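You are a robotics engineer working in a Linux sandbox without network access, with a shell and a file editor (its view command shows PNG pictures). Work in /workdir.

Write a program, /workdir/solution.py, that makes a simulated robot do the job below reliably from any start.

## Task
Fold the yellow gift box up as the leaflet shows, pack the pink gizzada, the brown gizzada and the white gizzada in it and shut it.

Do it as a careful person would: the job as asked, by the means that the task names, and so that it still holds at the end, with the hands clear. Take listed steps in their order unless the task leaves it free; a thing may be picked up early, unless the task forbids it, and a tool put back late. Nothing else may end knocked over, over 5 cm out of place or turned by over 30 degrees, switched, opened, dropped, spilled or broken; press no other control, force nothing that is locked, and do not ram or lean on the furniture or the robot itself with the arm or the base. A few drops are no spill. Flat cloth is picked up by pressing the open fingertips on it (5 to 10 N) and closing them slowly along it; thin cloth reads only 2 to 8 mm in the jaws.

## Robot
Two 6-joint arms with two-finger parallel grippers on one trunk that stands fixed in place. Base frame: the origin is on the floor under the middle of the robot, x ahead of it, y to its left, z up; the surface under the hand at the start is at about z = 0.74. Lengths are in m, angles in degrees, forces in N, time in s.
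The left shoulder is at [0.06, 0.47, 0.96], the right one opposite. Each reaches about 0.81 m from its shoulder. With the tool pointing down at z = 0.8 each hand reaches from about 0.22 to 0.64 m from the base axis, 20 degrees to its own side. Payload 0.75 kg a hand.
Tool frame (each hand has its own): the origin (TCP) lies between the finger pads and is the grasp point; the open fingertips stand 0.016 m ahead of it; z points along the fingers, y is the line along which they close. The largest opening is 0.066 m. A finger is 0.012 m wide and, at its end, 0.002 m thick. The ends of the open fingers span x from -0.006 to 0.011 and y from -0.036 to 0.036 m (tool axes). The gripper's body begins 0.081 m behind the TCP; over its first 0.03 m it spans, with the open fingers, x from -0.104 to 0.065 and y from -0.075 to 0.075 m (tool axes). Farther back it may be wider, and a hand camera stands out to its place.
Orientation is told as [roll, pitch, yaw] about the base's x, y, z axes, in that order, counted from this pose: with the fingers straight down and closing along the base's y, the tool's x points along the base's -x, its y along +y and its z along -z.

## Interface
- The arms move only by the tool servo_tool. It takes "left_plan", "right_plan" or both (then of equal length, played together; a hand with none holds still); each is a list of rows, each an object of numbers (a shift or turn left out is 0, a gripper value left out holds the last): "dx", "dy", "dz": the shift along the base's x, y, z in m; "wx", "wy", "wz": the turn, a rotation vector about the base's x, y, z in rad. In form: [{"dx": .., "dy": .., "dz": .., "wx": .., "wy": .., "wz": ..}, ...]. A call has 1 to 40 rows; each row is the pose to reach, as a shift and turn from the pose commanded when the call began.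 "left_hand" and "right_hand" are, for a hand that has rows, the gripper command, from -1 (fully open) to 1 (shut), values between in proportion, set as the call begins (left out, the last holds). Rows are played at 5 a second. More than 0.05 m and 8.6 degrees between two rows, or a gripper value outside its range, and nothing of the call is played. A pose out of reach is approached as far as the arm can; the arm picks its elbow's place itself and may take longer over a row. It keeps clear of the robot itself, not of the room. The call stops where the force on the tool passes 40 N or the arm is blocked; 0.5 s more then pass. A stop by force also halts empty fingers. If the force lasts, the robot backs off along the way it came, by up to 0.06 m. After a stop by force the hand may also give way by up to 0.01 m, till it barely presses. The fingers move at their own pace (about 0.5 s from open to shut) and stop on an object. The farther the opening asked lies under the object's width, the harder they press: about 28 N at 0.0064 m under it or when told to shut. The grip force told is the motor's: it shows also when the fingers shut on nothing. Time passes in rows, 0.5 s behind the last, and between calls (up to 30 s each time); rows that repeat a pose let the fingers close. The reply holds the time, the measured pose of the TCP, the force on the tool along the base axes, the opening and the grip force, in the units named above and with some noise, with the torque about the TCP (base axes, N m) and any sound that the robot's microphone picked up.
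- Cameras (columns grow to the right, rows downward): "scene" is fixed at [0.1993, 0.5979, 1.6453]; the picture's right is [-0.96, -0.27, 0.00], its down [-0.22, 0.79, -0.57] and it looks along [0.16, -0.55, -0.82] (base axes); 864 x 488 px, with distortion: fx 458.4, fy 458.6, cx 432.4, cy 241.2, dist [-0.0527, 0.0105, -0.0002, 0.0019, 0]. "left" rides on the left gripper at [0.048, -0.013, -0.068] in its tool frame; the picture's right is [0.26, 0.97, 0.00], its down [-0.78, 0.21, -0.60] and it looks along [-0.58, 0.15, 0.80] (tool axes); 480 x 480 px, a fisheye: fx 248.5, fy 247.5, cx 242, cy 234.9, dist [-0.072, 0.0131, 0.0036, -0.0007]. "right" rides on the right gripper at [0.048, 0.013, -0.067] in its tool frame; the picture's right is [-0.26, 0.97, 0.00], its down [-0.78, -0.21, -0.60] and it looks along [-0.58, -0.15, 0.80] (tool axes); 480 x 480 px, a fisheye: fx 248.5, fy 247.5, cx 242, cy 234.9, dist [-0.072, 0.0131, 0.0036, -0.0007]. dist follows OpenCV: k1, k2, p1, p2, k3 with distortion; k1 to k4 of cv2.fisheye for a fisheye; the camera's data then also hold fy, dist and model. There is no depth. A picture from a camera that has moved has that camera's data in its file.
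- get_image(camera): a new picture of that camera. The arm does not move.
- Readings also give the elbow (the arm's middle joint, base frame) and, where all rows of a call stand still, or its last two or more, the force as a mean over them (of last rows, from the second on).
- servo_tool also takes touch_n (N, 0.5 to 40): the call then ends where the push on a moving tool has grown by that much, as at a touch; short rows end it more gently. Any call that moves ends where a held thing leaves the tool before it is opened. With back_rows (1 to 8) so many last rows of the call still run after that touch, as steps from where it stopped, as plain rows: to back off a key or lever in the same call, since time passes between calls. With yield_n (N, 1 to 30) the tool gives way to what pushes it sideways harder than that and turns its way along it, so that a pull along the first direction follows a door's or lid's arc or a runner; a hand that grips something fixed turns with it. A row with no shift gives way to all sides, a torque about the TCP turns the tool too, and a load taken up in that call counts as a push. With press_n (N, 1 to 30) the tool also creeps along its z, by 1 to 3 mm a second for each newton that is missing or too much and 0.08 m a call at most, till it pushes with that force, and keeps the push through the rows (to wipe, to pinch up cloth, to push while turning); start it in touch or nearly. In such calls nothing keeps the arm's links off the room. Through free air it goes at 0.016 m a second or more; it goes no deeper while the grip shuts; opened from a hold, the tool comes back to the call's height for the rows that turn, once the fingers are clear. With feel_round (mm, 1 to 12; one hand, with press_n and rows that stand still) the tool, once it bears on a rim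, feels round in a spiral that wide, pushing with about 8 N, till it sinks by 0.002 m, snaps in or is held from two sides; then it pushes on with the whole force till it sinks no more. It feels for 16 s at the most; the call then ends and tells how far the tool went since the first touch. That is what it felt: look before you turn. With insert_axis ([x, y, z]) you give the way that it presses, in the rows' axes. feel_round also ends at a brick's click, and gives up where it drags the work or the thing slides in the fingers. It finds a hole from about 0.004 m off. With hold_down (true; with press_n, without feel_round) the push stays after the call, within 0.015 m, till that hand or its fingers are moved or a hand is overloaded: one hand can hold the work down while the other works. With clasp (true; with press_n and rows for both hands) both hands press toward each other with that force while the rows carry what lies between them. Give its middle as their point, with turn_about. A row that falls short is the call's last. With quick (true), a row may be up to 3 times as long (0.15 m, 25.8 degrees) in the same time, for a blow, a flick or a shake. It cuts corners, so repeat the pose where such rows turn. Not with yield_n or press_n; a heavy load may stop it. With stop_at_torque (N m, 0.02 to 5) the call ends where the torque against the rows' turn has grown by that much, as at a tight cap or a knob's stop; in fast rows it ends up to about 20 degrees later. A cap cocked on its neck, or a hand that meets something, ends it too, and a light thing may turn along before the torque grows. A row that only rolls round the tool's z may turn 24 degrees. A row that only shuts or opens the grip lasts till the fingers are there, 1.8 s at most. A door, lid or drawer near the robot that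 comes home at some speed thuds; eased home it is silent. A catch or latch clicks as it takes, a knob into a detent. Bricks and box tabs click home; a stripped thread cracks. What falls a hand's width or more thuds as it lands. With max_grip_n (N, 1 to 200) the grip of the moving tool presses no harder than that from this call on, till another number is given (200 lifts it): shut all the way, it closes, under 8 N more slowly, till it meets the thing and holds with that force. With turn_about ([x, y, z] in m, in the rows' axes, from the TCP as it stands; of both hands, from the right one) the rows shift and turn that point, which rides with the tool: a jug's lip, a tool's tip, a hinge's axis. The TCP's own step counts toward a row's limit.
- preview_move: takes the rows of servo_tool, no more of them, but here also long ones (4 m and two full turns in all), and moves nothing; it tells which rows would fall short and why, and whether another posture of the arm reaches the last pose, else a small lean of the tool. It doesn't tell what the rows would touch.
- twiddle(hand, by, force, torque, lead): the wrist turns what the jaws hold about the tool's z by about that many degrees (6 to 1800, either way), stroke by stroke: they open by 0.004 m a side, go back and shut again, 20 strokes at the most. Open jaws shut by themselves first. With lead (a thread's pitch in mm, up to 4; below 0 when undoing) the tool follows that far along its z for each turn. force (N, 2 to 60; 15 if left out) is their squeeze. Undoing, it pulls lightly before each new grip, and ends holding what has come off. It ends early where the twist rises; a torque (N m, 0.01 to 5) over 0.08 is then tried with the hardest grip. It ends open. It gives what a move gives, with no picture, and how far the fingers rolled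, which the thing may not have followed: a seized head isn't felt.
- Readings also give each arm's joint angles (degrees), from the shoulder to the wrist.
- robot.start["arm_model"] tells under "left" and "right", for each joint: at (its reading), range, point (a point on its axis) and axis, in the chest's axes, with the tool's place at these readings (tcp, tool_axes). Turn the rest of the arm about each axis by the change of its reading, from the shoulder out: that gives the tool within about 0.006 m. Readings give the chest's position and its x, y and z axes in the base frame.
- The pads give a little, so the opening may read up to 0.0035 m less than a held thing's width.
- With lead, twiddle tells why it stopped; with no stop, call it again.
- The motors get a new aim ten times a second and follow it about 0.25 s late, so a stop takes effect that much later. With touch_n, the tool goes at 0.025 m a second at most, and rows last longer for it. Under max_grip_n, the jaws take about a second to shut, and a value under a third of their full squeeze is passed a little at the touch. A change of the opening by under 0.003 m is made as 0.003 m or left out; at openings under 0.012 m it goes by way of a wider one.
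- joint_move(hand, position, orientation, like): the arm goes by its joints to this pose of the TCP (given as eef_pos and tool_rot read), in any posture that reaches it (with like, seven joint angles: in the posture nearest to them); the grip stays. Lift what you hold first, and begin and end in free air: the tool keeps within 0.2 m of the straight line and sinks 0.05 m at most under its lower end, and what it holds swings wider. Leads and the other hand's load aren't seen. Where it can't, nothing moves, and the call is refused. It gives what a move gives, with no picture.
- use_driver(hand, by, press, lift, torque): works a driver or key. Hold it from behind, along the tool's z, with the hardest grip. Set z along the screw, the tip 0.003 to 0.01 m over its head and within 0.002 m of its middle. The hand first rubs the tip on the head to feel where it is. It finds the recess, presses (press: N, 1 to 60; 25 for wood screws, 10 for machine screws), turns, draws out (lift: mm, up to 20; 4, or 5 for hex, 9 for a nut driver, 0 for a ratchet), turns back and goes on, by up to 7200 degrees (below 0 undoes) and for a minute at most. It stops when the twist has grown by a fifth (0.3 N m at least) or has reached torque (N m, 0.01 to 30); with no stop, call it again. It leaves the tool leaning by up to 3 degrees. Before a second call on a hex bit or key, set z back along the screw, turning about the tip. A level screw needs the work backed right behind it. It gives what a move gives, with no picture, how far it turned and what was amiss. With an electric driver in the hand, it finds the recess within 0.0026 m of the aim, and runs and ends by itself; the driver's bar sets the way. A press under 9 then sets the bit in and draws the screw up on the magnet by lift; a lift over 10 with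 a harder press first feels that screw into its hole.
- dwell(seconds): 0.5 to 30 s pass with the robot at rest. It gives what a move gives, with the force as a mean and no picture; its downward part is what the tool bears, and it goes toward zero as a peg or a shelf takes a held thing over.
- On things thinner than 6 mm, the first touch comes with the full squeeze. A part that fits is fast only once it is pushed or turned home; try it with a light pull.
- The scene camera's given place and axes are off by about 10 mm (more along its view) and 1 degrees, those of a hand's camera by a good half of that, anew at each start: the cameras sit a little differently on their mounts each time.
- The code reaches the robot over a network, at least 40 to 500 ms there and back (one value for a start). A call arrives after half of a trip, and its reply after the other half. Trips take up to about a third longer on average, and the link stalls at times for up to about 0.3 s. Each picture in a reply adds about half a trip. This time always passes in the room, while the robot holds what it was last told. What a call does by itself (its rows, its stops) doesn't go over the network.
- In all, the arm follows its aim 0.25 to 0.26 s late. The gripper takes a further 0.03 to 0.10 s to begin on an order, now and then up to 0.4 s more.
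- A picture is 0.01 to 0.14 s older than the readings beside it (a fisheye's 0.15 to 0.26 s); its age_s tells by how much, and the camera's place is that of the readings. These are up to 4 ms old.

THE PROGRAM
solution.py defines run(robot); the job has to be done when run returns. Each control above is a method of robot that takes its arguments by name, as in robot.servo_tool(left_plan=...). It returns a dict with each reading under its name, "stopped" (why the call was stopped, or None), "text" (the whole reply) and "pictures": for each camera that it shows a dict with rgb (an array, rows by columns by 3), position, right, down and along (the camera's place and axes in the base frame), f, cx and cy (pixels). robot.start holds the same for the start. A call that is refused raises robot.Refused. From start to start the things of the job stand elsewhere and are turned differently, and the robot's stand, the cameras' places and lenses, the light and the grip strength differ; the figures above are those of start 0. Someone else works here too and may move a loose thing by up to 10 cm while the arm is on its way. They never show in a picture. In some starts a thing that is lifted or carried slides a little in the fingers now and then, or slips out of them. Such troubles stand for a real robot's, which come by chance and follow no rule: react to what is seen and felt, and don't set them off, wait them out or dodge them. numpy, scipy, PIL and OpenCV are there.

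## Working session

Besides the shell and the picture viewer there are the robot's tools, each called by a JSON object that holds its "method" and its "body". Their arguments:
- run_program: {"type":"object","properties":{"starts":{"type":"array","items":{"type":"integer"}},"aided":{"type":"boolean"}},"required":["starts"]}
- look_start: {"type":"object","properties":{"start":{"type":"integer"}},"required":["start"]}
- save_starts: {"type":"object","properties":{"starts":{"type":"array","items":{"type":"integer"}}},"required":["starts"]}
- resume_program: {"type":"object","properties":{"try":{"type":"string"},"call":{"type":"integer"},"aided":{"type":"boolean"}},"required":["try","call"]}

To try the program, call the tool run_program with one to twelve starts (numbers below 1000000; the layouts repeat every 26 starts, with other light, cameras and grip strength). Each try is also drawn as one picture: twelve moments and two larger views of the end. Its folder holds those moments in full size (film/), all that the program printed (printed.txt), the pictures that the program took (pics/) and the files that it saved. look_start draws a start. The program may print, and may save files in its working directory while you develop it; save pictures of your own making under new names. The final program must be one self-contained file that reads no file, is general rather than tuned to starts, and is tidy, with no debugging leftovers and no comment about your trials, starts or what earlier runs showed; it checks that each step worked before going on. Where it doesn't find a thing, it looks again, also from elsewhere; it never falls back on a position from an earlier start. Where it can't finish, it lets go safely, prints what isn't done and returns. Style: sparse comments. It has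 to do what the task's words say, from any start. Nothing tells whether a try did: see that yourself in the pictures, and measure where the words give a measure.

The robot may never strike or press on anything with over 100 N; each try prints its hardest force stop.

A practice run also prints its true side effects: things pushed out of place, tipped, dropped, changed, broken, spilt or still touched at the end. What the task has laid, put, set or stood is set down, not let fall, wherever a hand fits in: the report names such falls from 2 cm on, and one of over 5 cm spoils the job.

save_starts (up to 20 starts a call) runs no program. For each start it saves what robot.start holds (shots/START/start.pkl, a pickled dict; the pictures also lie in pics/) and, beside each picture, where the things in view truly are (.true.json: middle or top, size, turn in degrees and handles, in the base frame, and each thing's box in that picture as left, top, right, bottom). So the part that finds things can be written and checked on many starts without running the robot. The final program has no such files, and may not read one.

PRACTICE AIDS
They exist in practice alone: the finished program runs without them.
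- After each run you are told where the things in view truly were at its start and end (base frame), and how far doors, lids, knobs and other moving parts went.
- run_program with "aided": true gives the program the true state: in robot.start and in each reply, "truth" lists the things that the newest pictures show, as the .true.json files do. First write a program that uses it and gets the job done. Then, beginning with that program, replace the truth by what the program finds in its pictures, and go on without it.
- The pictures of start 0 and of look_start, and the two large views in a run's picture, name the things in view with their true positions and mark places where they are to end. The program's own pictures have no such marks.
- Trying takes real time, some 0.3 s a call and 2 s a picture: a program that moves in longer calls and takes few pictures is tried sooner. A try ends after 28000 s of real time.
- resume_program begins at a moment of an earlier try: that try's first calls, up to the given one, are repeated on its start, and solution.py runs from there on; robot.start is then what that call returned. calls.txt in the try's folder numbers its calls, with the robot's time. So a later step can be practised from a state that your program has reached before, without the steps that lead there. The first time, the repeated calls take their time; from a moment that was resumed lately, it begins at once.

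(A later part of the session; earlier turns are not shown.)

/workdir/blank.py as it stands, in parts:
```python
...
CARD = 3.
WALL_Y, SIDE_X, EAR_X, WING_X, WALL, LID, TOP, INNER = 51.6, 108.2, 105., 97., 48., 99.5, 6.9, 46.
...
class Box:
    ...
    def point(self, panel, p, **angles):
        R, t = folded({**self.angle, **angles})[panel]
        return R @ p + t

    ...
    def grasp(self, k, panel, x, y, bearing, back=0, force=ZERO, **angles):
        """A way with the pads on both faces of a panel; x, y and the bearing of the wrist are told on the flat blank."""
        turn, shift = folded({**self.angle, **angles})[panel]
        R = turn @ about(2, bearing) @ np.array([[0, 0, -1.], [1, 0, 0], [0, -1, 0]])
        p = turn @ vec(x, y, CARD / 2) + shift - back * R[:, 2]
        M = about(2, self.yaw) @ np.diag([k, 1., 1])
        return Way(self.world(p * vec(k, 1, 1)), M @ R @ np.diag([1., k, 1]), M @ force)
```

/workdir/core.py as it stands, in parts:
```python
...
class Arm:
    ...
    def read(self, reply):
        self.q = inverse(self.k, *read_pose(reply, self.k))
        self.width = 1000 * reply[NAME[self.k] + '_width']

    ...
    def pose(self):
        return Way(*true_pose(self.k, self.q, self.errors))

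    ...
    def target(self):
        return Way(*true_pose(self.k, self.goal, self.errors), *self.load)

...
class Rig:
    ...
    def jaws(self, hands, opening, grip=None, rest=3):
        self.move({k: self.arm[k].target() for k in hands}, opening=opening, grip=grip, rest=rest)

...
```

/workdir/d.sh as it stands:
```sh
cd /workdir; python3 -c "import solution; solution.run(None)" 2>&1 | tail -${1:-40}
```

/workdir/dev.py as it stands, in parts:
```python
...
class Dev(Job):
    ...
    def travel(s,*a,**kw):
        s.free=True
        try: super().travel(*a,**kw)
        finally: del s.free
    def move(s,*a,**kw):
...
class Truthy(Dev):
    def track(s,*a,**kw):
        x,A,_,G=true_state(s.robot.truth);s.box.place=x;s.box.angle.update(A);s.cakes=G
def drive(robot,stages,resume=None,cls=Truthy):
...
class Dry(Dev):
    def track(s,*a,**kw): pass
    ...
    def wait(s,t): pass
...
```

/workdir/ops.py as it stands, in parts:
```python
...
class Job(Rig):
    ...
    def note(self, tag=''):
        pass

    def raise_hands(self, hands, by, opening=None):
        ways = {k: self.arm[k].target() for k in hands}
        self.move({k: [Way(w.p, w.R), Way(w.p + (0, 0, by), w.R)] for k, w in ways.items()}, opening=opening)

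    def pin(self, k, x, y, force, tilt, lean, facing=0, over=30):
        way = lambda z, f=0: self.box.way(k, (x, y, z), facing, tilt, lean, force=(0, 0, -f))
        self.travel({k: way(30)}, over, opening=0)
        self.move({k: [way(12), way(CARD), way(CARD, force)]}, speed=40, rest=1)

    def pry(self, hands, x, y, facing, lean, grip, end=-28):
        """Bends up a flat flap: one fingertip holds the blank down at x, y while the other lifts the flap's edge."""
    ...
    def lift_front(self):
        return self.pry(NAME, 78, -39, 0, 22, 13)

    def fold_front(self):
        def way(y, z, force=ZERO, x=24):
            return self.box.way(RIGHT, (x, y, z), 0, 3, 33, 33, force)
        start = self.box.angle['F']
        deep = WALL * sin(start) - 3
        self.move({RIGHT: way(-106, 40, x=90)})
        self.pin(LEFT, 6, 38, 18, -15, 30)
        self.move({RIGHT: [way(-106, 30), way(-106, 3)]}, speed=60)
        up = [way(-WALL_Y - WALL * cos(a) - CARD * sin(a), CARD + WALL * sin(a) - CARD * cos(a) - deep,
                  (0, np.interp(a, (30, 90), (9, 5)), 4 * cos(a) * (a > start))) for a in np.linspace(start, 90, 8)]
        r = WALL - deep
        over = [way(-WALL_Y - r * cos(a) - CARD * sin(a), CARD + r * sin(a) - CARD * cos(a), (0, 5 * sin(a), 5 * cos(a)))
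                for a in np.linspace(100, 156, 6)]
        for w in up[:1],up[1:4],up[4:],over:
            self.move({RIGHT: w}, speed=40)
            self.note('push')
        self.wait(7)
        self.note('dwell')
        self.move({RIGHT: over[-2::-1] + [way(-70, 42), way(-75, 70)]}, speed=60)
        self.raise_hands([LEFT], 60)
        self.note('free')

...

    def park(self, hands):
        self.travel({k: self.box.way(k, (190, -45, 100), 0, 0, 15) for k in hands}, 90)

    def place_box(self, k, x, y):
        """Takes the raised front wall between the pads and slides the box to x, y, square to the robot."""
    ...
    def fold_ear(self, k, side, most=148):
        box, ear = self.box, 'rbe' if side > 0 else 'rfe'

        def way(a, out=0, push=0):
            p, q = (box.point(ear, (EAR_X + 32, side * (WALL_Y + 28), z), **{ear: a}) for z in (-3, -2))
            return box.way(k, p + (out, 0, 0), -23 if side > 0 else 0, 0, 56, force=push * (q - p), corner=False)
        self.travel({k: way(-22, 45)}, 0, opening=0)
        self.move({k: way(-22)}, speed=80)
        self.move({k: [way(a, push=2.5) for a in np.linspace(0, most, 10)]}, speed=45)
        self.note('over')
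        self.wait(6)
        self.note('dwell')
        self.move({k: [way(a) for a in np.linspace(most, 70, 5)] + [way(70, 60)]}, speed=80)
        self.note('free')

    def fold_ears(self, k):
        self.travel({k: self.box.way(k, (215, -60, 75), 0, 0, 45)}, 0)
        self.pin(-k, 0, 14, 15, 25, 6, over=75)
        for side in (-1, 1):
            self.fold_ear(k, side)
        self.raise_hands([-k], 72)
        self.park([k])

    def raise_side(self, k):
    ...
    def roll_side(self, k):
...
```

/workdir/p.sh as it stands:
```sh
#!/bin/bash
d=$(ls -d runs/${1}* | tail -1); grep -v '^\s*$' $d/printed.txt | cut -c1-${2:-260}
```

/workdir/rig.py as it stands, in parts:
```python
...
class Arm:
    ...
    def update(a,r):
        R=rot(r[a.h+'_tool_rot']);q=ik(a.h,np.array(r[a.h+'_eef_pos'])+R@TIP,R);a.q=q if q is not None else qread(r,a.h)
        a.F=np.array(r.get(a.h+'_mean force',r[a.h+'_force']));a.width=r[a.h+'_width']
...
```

```bash
cd /workdir && python3 - <<'E'
s=open('ops.py').read()
i=s.index('    def fold_front(');j=s.index('    def park(')
s=s[:i]+'''    def bear_down(self, k, most=26):
        """Presses harder till the fingertips are down at their way."""
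        for _ in range(3):
            way = self.arm[k].target()
            short = self.arm[k].pose().p[2] - way.p[2]
            print('   short', round(short, 1), way.force.round())
            if short < .8 or way.force[2] <= -most:
                break
            self.move({k: way._replace(force=vec(*way.force[:2], max(way.force[2] - 2 * short, -most)))}, rest=2)

    def fold_front(self):
        def way(a, r, deep=0, force=ZERO):
            p = (24, -WALL_Y - r * cos(a) - CARD / 2 * sin(a), CARD / 2 * (1 - cos(a)) + r * sin(a) - deep)
            return self.box.way(RIGHT, p, 0, 3, 40, 33, force)
        start = self.box.angle['F']
        deep = min(WALL * sin(start) - 2, 9)
        self.travel({RIGHT: way(0, 55, -20)}, 0)
        self.pin(LEFT, 6, 12, 22, 0, 40)
        self.move({RIGHT: [way(0, 55, -2), way(start, WALL, deep)]}, speed=40)
        up = [way(a, WALL, deep, (0, np.interp(a, (30, 90), (8, 6)), 4 * cos(a))) for a in np.linspace(start, 90, 8)]
        over = [way(a, WALL - deep, 0, np.interp(a, (130, 153), (7, 14)) * vec(0, .7 * sin(a), cos(a))) for a in np.linspace(100, 153, 6)]
        self.move({LEFT: self.arm[LEFT].target()._replace(force=self.box.way(LEFT, ZERO, force=(0, -3, -22)).force)})
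        for w in up[:4], up[4:], over:
            self.move({RIGHT: w}, speed=40)
            self.note('push')
        self.bear_down(RIGHT)
        self.note('down')
        self.wait(8)
        self.note('dwell')
        self.move({RIGHT: [way(a, WALL - deep) for a in (150, 130, 110, 90, 70)] + [way(70, 80)]}, speed=50)
        self.raise_hands([LEFT], 60)
        self.note('free')

    def fold_back(self):
        box = self.box

        def scoop(x, z):
            return box.way(RIGHT, (x, 163, z), 90, 50, 0, 15)

        def carry(a, press=0, bend=1):
            wing, bearing = np.interp(a, (10, 40, 70, 110, 148), (38, 22, 8, 0, -12)), np.interp(a, (10, 70), (0, 25))
            force = 3.2 * bend * vec(0, -sin(a), cos(a)) - press * vec(0, cos(a), sin(a))
            return box.grasp(RIGHT, 'rw', 116, 163, bearing, force=force, B=a, L=6 * bend * min(a / 30, 1), rw=wing)

        def push(a, z=-1, press=0):
            return box.way(LEFT, box.point('B', (0, WALL_Y + 40, z), B=a), 0, 0, 20, force=(0, 0, -press))
        self.travel({RIGHT: scoop(148, 14)}, 50, opening=30)
        self.pin(LEFT, 0, 6, 18, 22, 10, over=70)
        self.move({RIGHT: [scoop(146, 4), scoop(124, 4), scoop(124, 14)]}, speed=30)
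        self.move({RIGHT: carry(8, bend=0)}, opening=0, grip=25, speed=30, rest=3)
        self.note('grip')
        self.move({RIGHT: [carry(a) for a in np.linspace(20, 86, 6)] + [carry(86, 14)]}, speed=60)
        self.note('up')
        self.move({LEFT: [box.way(LEFT, p, 0, 22, 10) for p in ((0, 6, CARD), (0, -5, 70), (200, -30, 90))]})
        self.note('unpinned')
        self.move({RIGHT: [carry(a, np.interp(a, (90, 130), (14, 5))) for a in np.linspace(95, 138, 5)]}, speed=60)
        self.note('over')
        self.travel({LEFT: push(138, -30)}, 130)
        self.move({LEFT: [push(138, -3), push(146, press=8), push(153, press=14)]}, speed=25)
        self.move({RIGHT: carry(146, bend=0)})
        self.note('pushed')
        self.bear_down(LEFT)
        self.note('down')
        self.wait(8)
        self.note('dwell')
        self.move({LEFT: [push(145), push(138, -20)]}, speed=40)
        self.park([LEFT], 130)
        self.move({RIGHT: [carry(a, bend=0) for a in (130, 110, 90)]}, speed=60)
        self.jaws([RIGHT], 30)
        w = self.arm[RIGHT].target()
        self.move({RIGHT: Way(w.p - 50 * w.R[:, 2], w.R)})
        self.note('free')

'''+s[j:]
s=s.replace("def park(self, hands):","def park(self, hands, over=90):").replace("for k in hands}, 90)","for k in hands}, over)")
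s=s.replace("""        self.travel({k: way(-22, 45)}, 0, opening=0)
        self.move({k: way(-22)}, speed=80)
        self.move({k: [way(a, push=2.5) for a in np.linspace(0, most, 10)]}, speed=45)""","""        start = box.angle[NAME[k][0] + ear[1:]]
        self.travel({k: way(start - 22, 45)}, 0, opening=0)
        self.move({k: way(start - 22)}, speed=80)
        self.move({k: [way(a, push=2.5) for a in np.linspace(start, most, 10)]}, speed=45)""")
open('ops.py','w').write(s)
E
cat > solution.py <<'E'
import sys; sys.path.insert(0,'/workdir')
from dev import *
def run(robot): drive(robot,['j.lift_front() or j.lift_front(),j.box.angle.update(F=12),j.track()','j.fold_front(),j.box.angle.update(F=88),j.track()','j.move({LEFT:j.box.way(LEFT,(120,0,120),0,0,15)})','j.pry([RIGHT],76,165,90,-25,6),j.track()','j.fold_back(),j.track(),j.note()'],resume=('029_start22',7))
E
./d.sh
```

```text
   hover {-1: np.float64(1.6), 1: np.float64(1.6)} {-1: np.float64(2.4967250065645796), 1: np.float64(2.496725006564481)}
   hover {-1: np.float64(1.6), 1: np.float64(1.6)} {-1: np.float64(2.4967250065645796), 1: np.float64(2.496725006564481)}
== dry j.lift_front() or j.lift_front(),j.box.angle.update(F=12),j.track() 25
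   short 0.0 [  4.   0. -12.]
== dry j.fold_front(),j.box.angle.update(F=88),j.track() 35
== dry j.move({LEFT:j.box.way(LEFT,(120,0,120),0,0,15)}) 36
   hover {1: np.float64(1.6)} {1: np.float64(2.4967250065645796)}
== dry j.pry([RIGHT],76,165,90,-25,6),j.track() 45
   short 0.0 [  0.   0. -14.]
== dry j.fold_back(),j.track(),j.note() 62
```

{"method": "resume_program", "body": {"try": "runs/029_start22", "call": 7, "aided": true}}

```text
start 22: the program ran to its end; ended at 139 s after 52 calls; force stops 0; side effects: none; picture: runs/040_start22/film.png
truly, at the start (base frame, m): yellow gift box middle [0.337, -0.035, 0.741], turned -88.0 degrees; pink gizzada middle [0.285, 0.345, 0.749], turned -114.0 degrees; yellow gift box inside top [0.341, -0.035, 0.743], turned -88.0 degrees; brown gizzada middle [0.434, 0.212, 0.749], turned -131.0 degrees; white gizzada middle [0.42, -0.29, 0.749], turned 139.0 degrees; yellow gift box right outer wall middle [0.341, -0.167, 0.741], turned to -0.0 degrees (shut 90.0, open 0.0); yellow gift box right front ear middle [0.267, -0.165, 0.741], turned to -0.0 degrees (shut 90.0, open 0.0); yellow gift box right wall top middle [0.342, -0.195, 0.741], turned to 0.0 degrees (shut 90.0, open 0.0); yellow gift box left inner wall middle [0.33, 0.151, 0.741], turned to 0.0 degrees (shut 90.0, open 0.0); yellow gift box right inner wall middle [0.343, -0.221, 0.741], turned to 0.0 degrees (shut 90.0, open 0.0); yellow gift box left wall top middle [0.331, 0.125, 0.741], turned to 0.0 degrees (shut 90.0, open 0.0); yellow gift box right back ear middle [0.415, -0.159, 0.741], turned to 0.0 degrees (shut 90.0, open 0.0); yellow gift box front wall middle [0.261, -0.038, 0.741], turned to 0.0 degrees (shut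 90.0, open 0.0); yellow gift box left back ear middle [0.406, 0.095, 0.741], turned to 0.0 degrees (shut 90.0, open 0.0); yellow gift box left outer wall middle [0.332, 0.098, 0.741], turned to -0.0 degrees (shut 90.0, open 0.0); yellow gift box back wall middle [0.412, -0.032, 0.741], turned to -0.0 degrees (shut 90.0, open 0.0)
truly, at the end (base frame, m): yellow gift box middle [0.35, -0.025, 0.742], turned -87.0 degrees; pink gizzada middle [0.285, 0.345, 0.749], turned -114.0 degrees; yellow gift box inside top [0.354, -0.024, 0.743], turned -87.0 degrees; brown gizzada middle [0.434, 0.212, 0.749], turned -131.0 degrees; white gizzada middle [0.42, -0.29, 0.749], turned 139.0 degrees; yellow gift box right lid wing middle [0.411, -0.136, 0.841], turned to 2.9 degrees (shut 90.0, open 0.0); yellow gift box left front ear middle [0.28, 0.093, 0.765], turned to -44.1 degrees (shut 90.0, open 0.0); yellow gift box left lid wing middle [0.401, 0.092, 0.841], turned to 0.0 degrees (shut 90.0, open 0.0); yellow gift box left inner wall middle [0.341, 0.162, 0.742], turned to 0.0 degrees (shut 90.0, open 0.0); yellow gift box left wall top middle [0.343, 0.135, 0.741], turned to 0.0 degrees (shut 90.0, open 0.0); yellow gift box right back ear middle [0.414, -0.148, 0.764], turned to -13.0 degrees (shut 90.0, open 0.0); yellow gift box left outer wall middle [0.344, 0.108, 0.742], turned to -0.0 degrees (shut 90.0, open 0.0); yellow gift box right inner wall middle [0.359, -0.211, 0.743], turned to 0.0 degrees (shut 90.0, open 0.0); yellow gift box right wall top middle [0.358, -0.184, 0.742], turned to 0.0 degrees (shut 90.0, open 0.0); yellow gift box left back ear middle [0.402, 0.104, 0.764], turned to -13.0 degrees (shut 90.0, open 0.0); yellow gift box right outer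 wall middle [0.357, -0.157, 0.742], turned to 0.9 degrees (shut 90.0, open 0.0)
truly, parts that move: yellow gift box right outer wall turns from 90 (shut) to 0 (open) degrees: -0 at the start, -0 to 1 on the way, 0.9 at the end; yellow gift box right front ear turns from 90 (shut) to 0 (open) degrees: -0 at the start, -78.1 to -0 on the way, -44.1 at the end; yellow gift box right wall top turns from 90 (shut) to 0 (open) degrees: 0 at the start, 0 to 0 on the way, 0 at the end; yellow gift box left inner wall turns from 90 (shut) to 0 (open) degrees: 0 at the start, 0 to 0 on the way, 0 at the end; yellow gift box right inner wall turns from 90 (shut) to 0 (open) degrees: 0 at the start, 0 to 0 on the way, 0 at the end; yellow gift box left wall top turns from 90 (shut) to 0 (open) degrees: 0 at the start, 0 to 0 on the way, 0 at the end; yellow gift box right back ear turns from 90 (shut) to 0 (open) degrees: 0 at the start, -28.5 to 0.1 on the way, -13 at the end; yellow gift box front wall turns from 90 (shut) to 0 (open) degrees: 0 at the start, 0 to 160.6 on the way, 95.4 at the end
```

```bash
cd /workdir && ./p.sh 040
```

```text
   hover {-1: np.float64(1.9), 1: np.float64(2.2)} {-1: np.float64(2.7954768318054413), 1: np.float64(2.983280415619266)}
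12 grip | l [-76 -71   5] e[-3 -3  3] w59 g13 | r [ 75 -72   4] e[ 2 -3  2] w56 g12 | box d[ 0.3 -1.5] 0.1 
14 lift | l [-74 -70  18] e[-2 -7  2] w50 g10 | r [ 76 -67  17] e[ 3 -4  1] w53 g10 | box d[ 0.4 -1.2] 0.0 F=31
17 free | l [-73 -72  36] e[0 0 0] w66 g0 | r [ 72 -73  35] e[-1  0  0] w66 g0 | box d[-1.1  5.2] 0.5 F=10
== done j.lift_front() or j.lift_front(),j.box.angle.update(F=12),j.track() call 17 t 29.7
23 push | l [ 0 13  8] e[2 1 1] w0 g24 | r [ 20 -52  34] e[1 2 1] w66 g0 | box d[0.7 0.4] 0.1 F=44
24 push | r [ 20 -18  49] e[1 3 1] w66 g0 | box d[0.7 0.5] 0.1 F=92
25 push | r [20 16 32] e[ 1 -1  5] w66 g0 | box d[0.6 0.5] 0.0 F=146 lfe=-22 rfe=-22
   short 4.9 [  4.   0. -12.]
   short -3.8 [  4.   0. -22.]
26 down | r [21 21 23] e[ 1  4 -4] w66 g0 | box d[0.7 0.5] 0.0 F=160 lfe=-72 rfe=-72
27 dwell | box d[0.7 0.5] 0.0 lfe=-78 rfe=-78
29 free | l [-3 12 64] e[-2  0 -3] w0 g25 | r [ 20 -50  81] e[ 1 -2 -1] w66 g0 | box d[0.3 0.4] 0.0 F=96 lfe=-44 rfe=-44
== done j.fold_front(),j.box.angle.update(F=88),j.track() call 29 t 59.0
== done j.move({LEFT:j.box.way(LEFT,(120,0,120),0,0,15)}) call 30 t 60.9
   hover {1: np.float64(1.1)} {1: np.float64(2.038709373614652)}
35 grip | l [-115    0  121] e[-1  0 -1] w0 g24 | r [108 169   3] e[ 2 -2  0] w60 g7 | box d[ 0.9 -0.4] -0.2 
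37 lift | r [103 169  17] e[ 3 -2  0] w54 g9 | box d[ 0.9 -0.3] -0.2 rw=43
40 free | r [110 171  38] e[1 0 1] w66 g0 | box d[-3.4 -0.5] 0.4 rw=17
== done j.pry([RIGHT],76,165,90,-25,6),j.track() call 40 t 81.7
46 grip | l [7 4 5] e[ 1 -2  1] w0 g24 | r [117 161  25] e[ 5  0 -4] w2 g34 | box d[1.  0.7] 0.0 B=4 L=2 rw=39
47 up | r [123  51 110] e[ 7  0 -3] w2 g33 | box d[1.1 0.8] 0.1 B=86 L=6 rw=7
48 unpinned | l [-193  -30   89] e[ 1  1 -1] w0 g25 | box d[1.  0.3] 0.4 
49 over | r [120 -28  73] e[5 5 0] w2 g33 | box d[-1.9 -2.2] 1.1 B=136 L=8 lbe=-2 rbe=-1 rw=-6
52 pushed | l [ 5 23 25] e[0 6 2] w0 g25 | r [120 -33  67] e[4 5 1] w2 g33 | box d[-1.7 -2.6] 1.0 B=144 L=2 lbe=-15 rbe=-15 rw=-9
   short 1.5 [  0.   0. -14.]
   short 0.6 [  0.   0. -17.]
53 down | l [ 5 22 25] e[0 5 1] w0 g25 | box d[-1.8 -2.6] 0.9 B=146 L=-0 lbe=-20 rbe=-20
54 dwell | box d[-2.  -3.2] 0.7 B=148 L=-3 lbe=-28 rbe=-28
59 free | l [-184  -46  100] e[ 0 -1 -1] w0 g24 | r [162  46 134] e[ 0 -1  0] w30 g0 | box d[-6.3 -3.4] -0.3 B=87 L=0 lbe=-13 rbe=-13 rw=3
59  | box d[0. 0.] 0.0 B=87 F=95 lbe=-13 lfe=-44 rbe=-13 rfe=-44 ro=1 rw=3
== done j.fold_back(),j.track(),j.note() call 59 t 139.2
```

```bash
cd /workdir && python3 - <<'E'
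s=open('ops.py').read()
s=s.replace("""        def way(a, out=0, push=0):""","""        def way(a, out=0, push=0, wide=0):""").replace("p + (out, 0, 0), -23","p + (out, side * wide, 0), -23")
s=s.replace("""        start = box.angle[NAME[k][0] + ear[1:]]
        self.travel({k: way(start - 22, 45)}, 0, opening=0)
        self.move({k: way(start - 22)}, speed=80)
        self.move({k: [way(a, push=2.5) for a in np.linspace(start, most, 10)]}, speed=45)
        self.note('over')
""","""        wide = 14 - 46 * sin(min(box.angle[NAME[k][0] + ear[1:]], 0))
        self.travel({k: way(0, 45, wide=wide)}, 0, opening=0)
        self.move({k: way(0, wide=wide)}, speed=80)
        self.move({k: [way(a, push=2.5) for a in np.linspace(0, most, 10)]}, speed=45)
""")
s=s.replace("""    def fold_ears(self, k):""","""    def right_walls(self, k):
        \"\"\"Nudges the back and front walls upright and lets them go slowly.\"\"\"
        for side in (1, -1):
            def way(x, y):
                return self.box.way(k, (x, side * y, 38), -23 if side > 0 else 0, 0, 56, corner=False)
            self.travel({k: way(175, 88)}, 0)
            self.move({k: [way(92, 88), way(92, 68)]})
            self.move({k: [way(92, 53), way(92, 66)]}, speed=12)
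            self.move({k: [way(92, 84), way(175, 84)]})
            self.note('wall')

    def fold_ears(self, k, last=False):""")
s=s.replace("""        self.raise_hands([-k], 72)
        self.park([k])""","""        if last:
            self.right_walls(k)
        self.raise_hands([-k], 72)
        self.park([k])""")
open('ops.py','w').write(s)
E
cat > solution.py <<'E'
import sys; sys.path.insert(0,'/workdir')
from dev import *
def run(robot): drive(robot,['j.park([RIGHT]),j.place_box(LEFT,390,-10),j.track(),j.note()','j.fold_ears(RIGHT),j.box.angle.update(rfe=88,rbe=88),j.track()','j.fold_ears(LEFT,True),j.box.angle.update(lfe=88,lbe=88),j.park([RIGHT]),j.track(),j.note()',
'j.pry([RIGHT],152,0,90,-15,7,-30),j.track()','j.raise_side(RIGHT),j.box.angle.update(ro=50,rt=15,ri=10),j.track()','j.roll_side(RIGHT),j.track()','j.park(NAME),j.note()'],resume=('040_start22',59))
E
./d.sh
```

```text
== dry j.park([RIGHT]),j.place_box(LEFT,390,-10),j.track(),j.note() 66
   ~ 72 R.rail/rw=6
   ~ 73 R.rail/rw=7
== dry j.fold_ears(RIGHT),j.box.angle.update(rfe=88,rbe=88),j.track() 79
   ~ 80 L.rail/T=-11
   ~ 86 L.rail/lw=7
== dry j.fold_ears(LEFT,True),j.box.angle.update(lfe=88,lbe=88),j.park([RIGHT]),j.track(),j.note() 101
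   hover {1: np.float64(1.6)} {1: np.float64(2.4967250065647777)}
   ~ 108 R.rail/F=5 R.cam/rw=8
== dry j.pry([RIGHT],152,0,90,-15,7,-30),j.track() 110
   gap 1.6148972709326745
   ~ 112 L.cam/lw=-2 L.cam/L=-2 L.cam/T=-1
   ~ 113 L.cam/L=-3 L.cam/lw=-3
   ~ 118 L.cam/L=-3 L.cam/lw=-3 R.cam/T=7
   ~ 119 L.cam/L=-3 L.cam/lw=-3
== dry j.raise_side(RIGHT),j.box.angle.update(ro=50,rt=15,ri=10),j.track() 119
   ~ 125 L.cam/L=-3 L.cam/lw=-3 R.cam/rw=6
   ~ 126 L.cam/L=-3 L.cam/lw=-3 R.cam/rw=5 R.cam/L=6
   ~ 127 L.cam/L=-3 L.cam/lw=-3 R.cam/rw=5 R.cam/L=5
   ~ 128 L.cam/L=-3 L.cam/lw=-3 R.cam/rw=5 R.cam/L=6
   ~ 129 L.cam/L=-3 L.cam/lw=-3 R.cam/rw=4 R.cam/L=5
   ~ 130 L.cam/L=-3 L.cam/lw=-3 R.cam/rw=5 R.cam/L=5
   ~ 131 L.cam/L=-3 L.cam/lw=-3 R.cam/rw=4 R.cam/L=5
   ~ 132 L.cam/L=-3 L.cam/lw=-3 R.cam/rw=5 R.cam/L=6
   ~ 134 L.cam/L=-3 L.cam/lw=-3 R.cam/rw=4 R.cam/L=6
   ~ 136 L.cam/L=-3 L.cam/lw=-3 R.cam/rw=5 R.cam/L=6
   ~ 137 L.cam/L=-3 L.cam/lw=-3 R.cam/rw=6 R.cam/L=6
   ~ 138 L.cam/L=-3 L.cam/lw=-3
== dry j.roll_side(RIGHT),j.track() 138
   ~ 139 L.cam/T=-1 L.cam/L=1 R.f+/ri=2 L.cam/lw=3
== dry j.park(NAME),j.note() 139
```

```bash
cd /workdir && ls && wc -l *.py && cat core.py
```

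```text
__pycache__
blank.py
cam.py
core.py
d.sh
dev.py
fit22.pkl
geo.py
kin.py
lib.py
m.png
mont.py
old
ops.py
p.sh
pics
rig.py
runs
shots
solution.py
start0
tab.py
vis.py
   78 blank.py
   24 cam.py
  255 core.py
  133 dev.py
   96 geo.py
   40 kin.py
   77 lib.py
   20 mont.py
  266 ops.py
   84 rig.py
    4 solution.py
   18 tab.py
   48 vis.py
 1143 total
from collections import namedtuple

import cv2
import numpy as np
from scipy.optimize import least_squares
from scipy.spatial.transform import Rotation

LEFT, RIGHT = -1, 1
NAME = {LEFT: 'left', RIGHT: 'right'}
TABLE = 740.
ZERO = np.zeros(3)


class Trouble(Exception):
    pass


class Slipped(Trouble):
    pass


# ---------------------------------------------------------------- geometry (mm, degrees, N)

def vec(*v):
    return np.array(v, float)


def norm(v):
    return np.linalg.norm(v, axis=-1)


def sin(a):
    return np.sin(np.radians(a))


def cos(a):
    return np.cos(np.radians(a))


def wrap(a):
    return (a + 180) % 360 - 180


def about(axis, a):
    c, s, i, j = cos(a), sin(a), (axis + 1) % 3, (axis + 2) % 3
    R = np.eye(3)
    R[i, i], R[i, j], R[j, i], R[j, j] = c, -s, s, c
    return R


def exp_rot(v):
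    return Rotation.from_rotvec(np.radians(v)).as_matrix()


def log_rot(R):
    return np.degrees(Rotation.from_matrix(R).as_rotvec())


# ---------------------------------------------------------------- arms

DOWN = np.diag([-1., 1, -1])
FLANGE = np.array([[0, 0, 1.], [0, 1, 0], [-1, 0, 0]])
TIP = vec(2.5, 0, 16)
UPPER, FORE, HAND = vec(60, 0, 300), 300., 199.7
LIMITS = np.array([[-175, -100, 4, -175, 6, -175], [175, 69, 175, 175, 124, 175]])
STIFFNESS = np.radians([80, 230, 200, 40, 70, 20]) * 1000
SAG = vec(0, .155, .15, .4, .4, 0)
FRICTION, FRICTION_BY_LOAD = vec(.27, .17, .44, .18, .17, .25), vec(0, .068, 0, 0, 0, 0)

# a pose of the fingertips, with the force and moment that they are to exert there
Way = namedtuple('Way', 'p R force moment', defaults=(ZERO, ZERO))


def shoulder(k):
    return vec(60, -470 * k, 960)


def chain(k, q):
    p, R, axes, joints = shoulder(k), np.eye(3), [], []
    links = (ZERO, UPPER, (FORE, 0, 0), ZERO, ZERO, (HAND, 0, 0))
    for axis, sign, angle, link in zip((2, 1, 1, 0, 1, 0), (k, 1, 1, k, 1, k), q - vec(0, 0, 90, 0, 0, 0), links):
        axes.append(R[:, axis] * sign)
        joints.append(p)
        R = R @ about(axis, sign * angle)
        p = p + R @ link
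    R = R @ FLANGE
    return p + R @ TIP, R, np.array(axes), np.array(joints)


def inverse(k, p, R):
    w = p - R @ TIP - HAND * R[:, 2] - shoulder(k)
    r, d, upper = norm(w[:2]), norm(w), norm(UPPER)
    bend = np.arccos(np.clip((upper ** 2 + d * d - FORE ** 2) / (2 * upper * d), -1, 1))
    u = np.pi / 2 - np.arctan2(w[2], r) - bend
    swing, dip = np.degrees([np.arctan2(w[1], w[0]), np.arctan2(upper * np.cos(u) - w[2], r - upper * np.sin(u))])
    lift = np.degrees(u - np.arctan2(UPPER[0], UPPER[2]))
    M = (about(2, swing) @ about(1, dip)).T @ R @ FLANGE.T
    a, b, c = np.degrees([np.arctan2(M[1, 0], -M[2, 0]), np.arccos(np.clip(M[0, 0], -1, 1)), np.arctan2(M[0, 1], M[0, 2])])
    return vec(k * swing, lift, dip - lift + 90, k * a, b, k * c)


def gravity_load(R, axes, joints):
    fore = (joints[3] - joints[2]) / FORE
    mass = vec(0, .8, .32, .41, .12, .75)
    centre = np.array([joints[0], joints[1] + .65 * (joints[2] - joints[1]), joints[2] + 100 * fore,
                       joints[2] + 250 * fore, joints[3] + 40 * R[:, 2], joints[3] + R @ (-12, 0, 110)])
    lever = np.array([mass[j:] @ (centre[j:] - joints[j]) for j in range(6)])
    return (np.cross(lever, (0, 0, -9.81e-3)) * axes).sum(1)


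def read_pose(reply, k):
    R = Rotation.from_euler('xyz', reply[NAME[k] + '_tool_rot'], degrees=True).as_matrix() @ DOWN
    return 1000 * vec(*reply[NAME[k] + '_eef_pos']) + R @ TIP, R


def true_pose(k, q, errors):
    """Pose of the fingertips at joint readings q; errors: 6 joint zeros, 3 of the base, 6 of the camera's mount."""
    p, R = chain(k, q + errors[:6])[:2]
    return p + errors[6:9], R


class Arm:
    def __init__(self, k, reply):
        self.k, self.errors = k, np.zeros(15)
        self.read(reply)
        self.forget()

    def read(self, reply):
        self.q = inverse(self.k, *read_pose(reply, self.k))
        self.width = 1000 * reply[NAME[self.k] + '_width']

    def forget(self):
        self.goal, self.heading = self.q, np.zeros(6)
        self.command = self.aim(self.pose())

    def pose(self):
        return Way(*true_pose(self.k, self.q, self.errors))

    def fingertip(self, finger):
        """Lowest corner of a fingertip; finger is 1 or -1 along the closing line, mirrored for the left hand."""
        p, R = self.pose()[:2]
        return p + R @ (-6 * np.sign(R[2, 0]), self.k * finger * self.width / 2, 0)

    def target(self):
        return Way(*true_pose(self.k, self.goal, self.errors), *self.load)

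    def solve(self, way):
        return inverse(self.k, way.p - self.errors[6:9], way.R) - self.errors[:6]

    def reaches(self, way, margin=0):
        q = self.solve(way)
        return (q > LIMITS[0] + margin).all() and (q < LIMITS[1] - margin).all()

    def aim(self, way):
        """The pose to command so that the soft joints come to rest at way and exert its force."""
        q = self.solve(way)
        self.heading = np.clip(self.heading + (q - self.goal) / .1, -1, 1)
        self.goal, self.load = q, way[2:]
        p, R, axes, joints = chain(self.k, q)
        weight = gravity_load(R, axes, joints)
        torque = np.cross(axes, p - joints) @ way.force + axes @ way.moment
        slack = self.heading * (FRICTION + FRICTION_BY_LOAD * abs(weight))
        return chain(self.k, q + slack - SAG * weight + torque / STIFFNESS)[:2]

    def swing(self, a, b):
        """Ways along the line from a to b, turned as by even motion of the joints, which keeps the wrist in range."""
        qa, qb = self.solve(a), self.solve(b)
        steps = np.linspace(0, 1, 3 + int(abs(qb - qa).max() / 12))[1:]
        return [Way(a.p + (b.p - a.p) * t, true_pose(self.k, qa + (qb - qa) * t, self.errors)[1]) for t in steps]


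def between(a, b, t):
    mix = lambda u, v: u + (v - u) * t
    return Way(mix(a.p, b.p), exp_rot(log_rot(b.R @ a.R.T) * t) @ a.R, mix(a.force, b.force), mix(a.moment, b.moment))


class Rig:
    def __init__(self, robot):
        self.robot, self.reply = robot, robot.start
        self.arm = {k: Arm(k, robot.start) for k in NAME}
        self.clicks = 0

    def take(self, reply):
        self.reply = reply
        self.clicks += 'click' in reply['text']
        for arm in self.arm.values():
            arm.read(reply)

    def synchronise(self):
        """Rows count from the commanded pose, which is known only after an absolute move."""
        for k, arm in self.arm.items():
            arm.forget()
            now = arm.pose()
            p, R = arm.aim(Way(now.p + (0, 0, 5), now.R))
            rpy = Rotation.from_matrix(R @ DOWN).as_euler('xyz', degrees=True)
            self.take(self.robot.joint_move(hand=NAME[k], position=list((p - R @ TIP) / 1000), orientation=list(rpy)))
            arm.command = p, R

    def move(self, paths, speed=120, turn=35, rest=0, opening=None, grip=None):
        """Plays each hand's way or list of ways; opening (mm) goes to all the hands that move, or by hand."""
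        legs, ends = {}, {}
        for k, path in paths.items():
            legs[k] = [self.arm[k].target()] + (path if isinstance(path, list) else [path])
            ends[k] = np.cumsum([0] + [max(norm(b.p - a.p) / speed, norm(log_rot(b.R @ a.R.T)) / turn,
                                           norm(b.force - a.force) / 25, 1e-3) for a, b in zip(legs[k], legs[k][1:])])
        n = int(np.ceil(5 * max(t[-1] for t in ends.values())))
        ways = {}
        for k, leg in legs.items():
            at = np.interp(np.linspace(0, ends[k][-1], n + 1)[1:-1], ends[k], range(len(leg)))
            ways[k] = [between(leg[int(t)], leg[int(t) + 1], t % 1) for t in at] + leg[-1:]
        for k in ways:
            if not all(self.arm[k].reaches(w) for w in ways[k]):
                raise Trouble(f'the {NAME[k]} hand cannot reach there')
        rows = {k: [self.arm[k].aim(w) for w in ways[k] + ways[k][-1:] * rest] for k in ways}
        rows = self.refine(rows)
        options = {} if grip is None else {'max_grip_n': grip}
        if opening is not None:
            for k, width in (opening if isinstance(opening, dict) else dict.fromkeys(rows, opening)).items():
                options[NAME[k] + '_hand'] = float(np.clip(1 - width / 33, -1, 1))
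        for i in range(0, max(map(len, rows.values())), 40):
            self.play({k: x[i:i + 40] for k, x in rows.items()}, dict(options))

    def refine(self, rows):
        """Splits the steps that are too long for one row."""
        steps = {k: [Way(*pose) for pose in [self.arm[k].command] + rows[k]] for k in rows}
        steps = {k: list(zip(w, w[1:])) for k, w in steps.items()}
        parts = np.max([[1 + int(norm(log_rot(b.R @ a.R.T)) / 8.3) for a, b in s] for s in steps.values()], axis=0)
        return {k: [between(a, b, (i + 1) / n)[:2] for (a, b), n in zip(s, parts) for i in range(n)] for k, s in steps.items()}

    def play(self, rows, options):
        for k, poses in rows.items():
            p0, R0 = self.arm[k].command
            steps = [np.r_[(p - R @ TIP - p0 + R0 @ TIP) / 1000, np.radians(log_rot(R @ R0.T))] for p, R in poses]
            options[NAME[k] + '_plan'] = [dict(zip(('dx', 'dy', 'dz', 'wx', 'wy', 'wz'), s.tolist())) for s in steps]
            self.arm[k].command = poses[-1]
        self.take(self.robot.servo_tool(**options))
        if self.reply['stopped'] or 'out of reach' in self.reply['text']:
            for arm in self.arm.values():
                arm.forget()
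            why = self.reply['stopped'] or 'out of reach'
            raise (Slipped if 'left the tool' in why else Trouble)(f'a move was cut short ({why})')

    def travel(self, goals, over, opening=None):
        """Goes up to a height over the table, across, and down to each hand's way."""
        paths = {}
        for k, goal in goals.items():
            a, b = (Way(vec(*w.p[:2], max(w.p[2], TABLE + over)), w.R) for w in (self.arm[k].target(), goal))
            paths[k] = [a] + self.arm[k].swing(a, b) + [goal]
        self.move(paths, speed=150, turn=36, opening=opening, grip=None if opening is None else 200)

    def jaws(self, hands, opening, grip=None, rest=3):
        self.move({k: self.arm[k].target() for k in hands}, opening=opening, grip=grip, rest=rest)

    def wait(self, seconds):
        self.take(self.robot.dwell(seconds=seconds))
```

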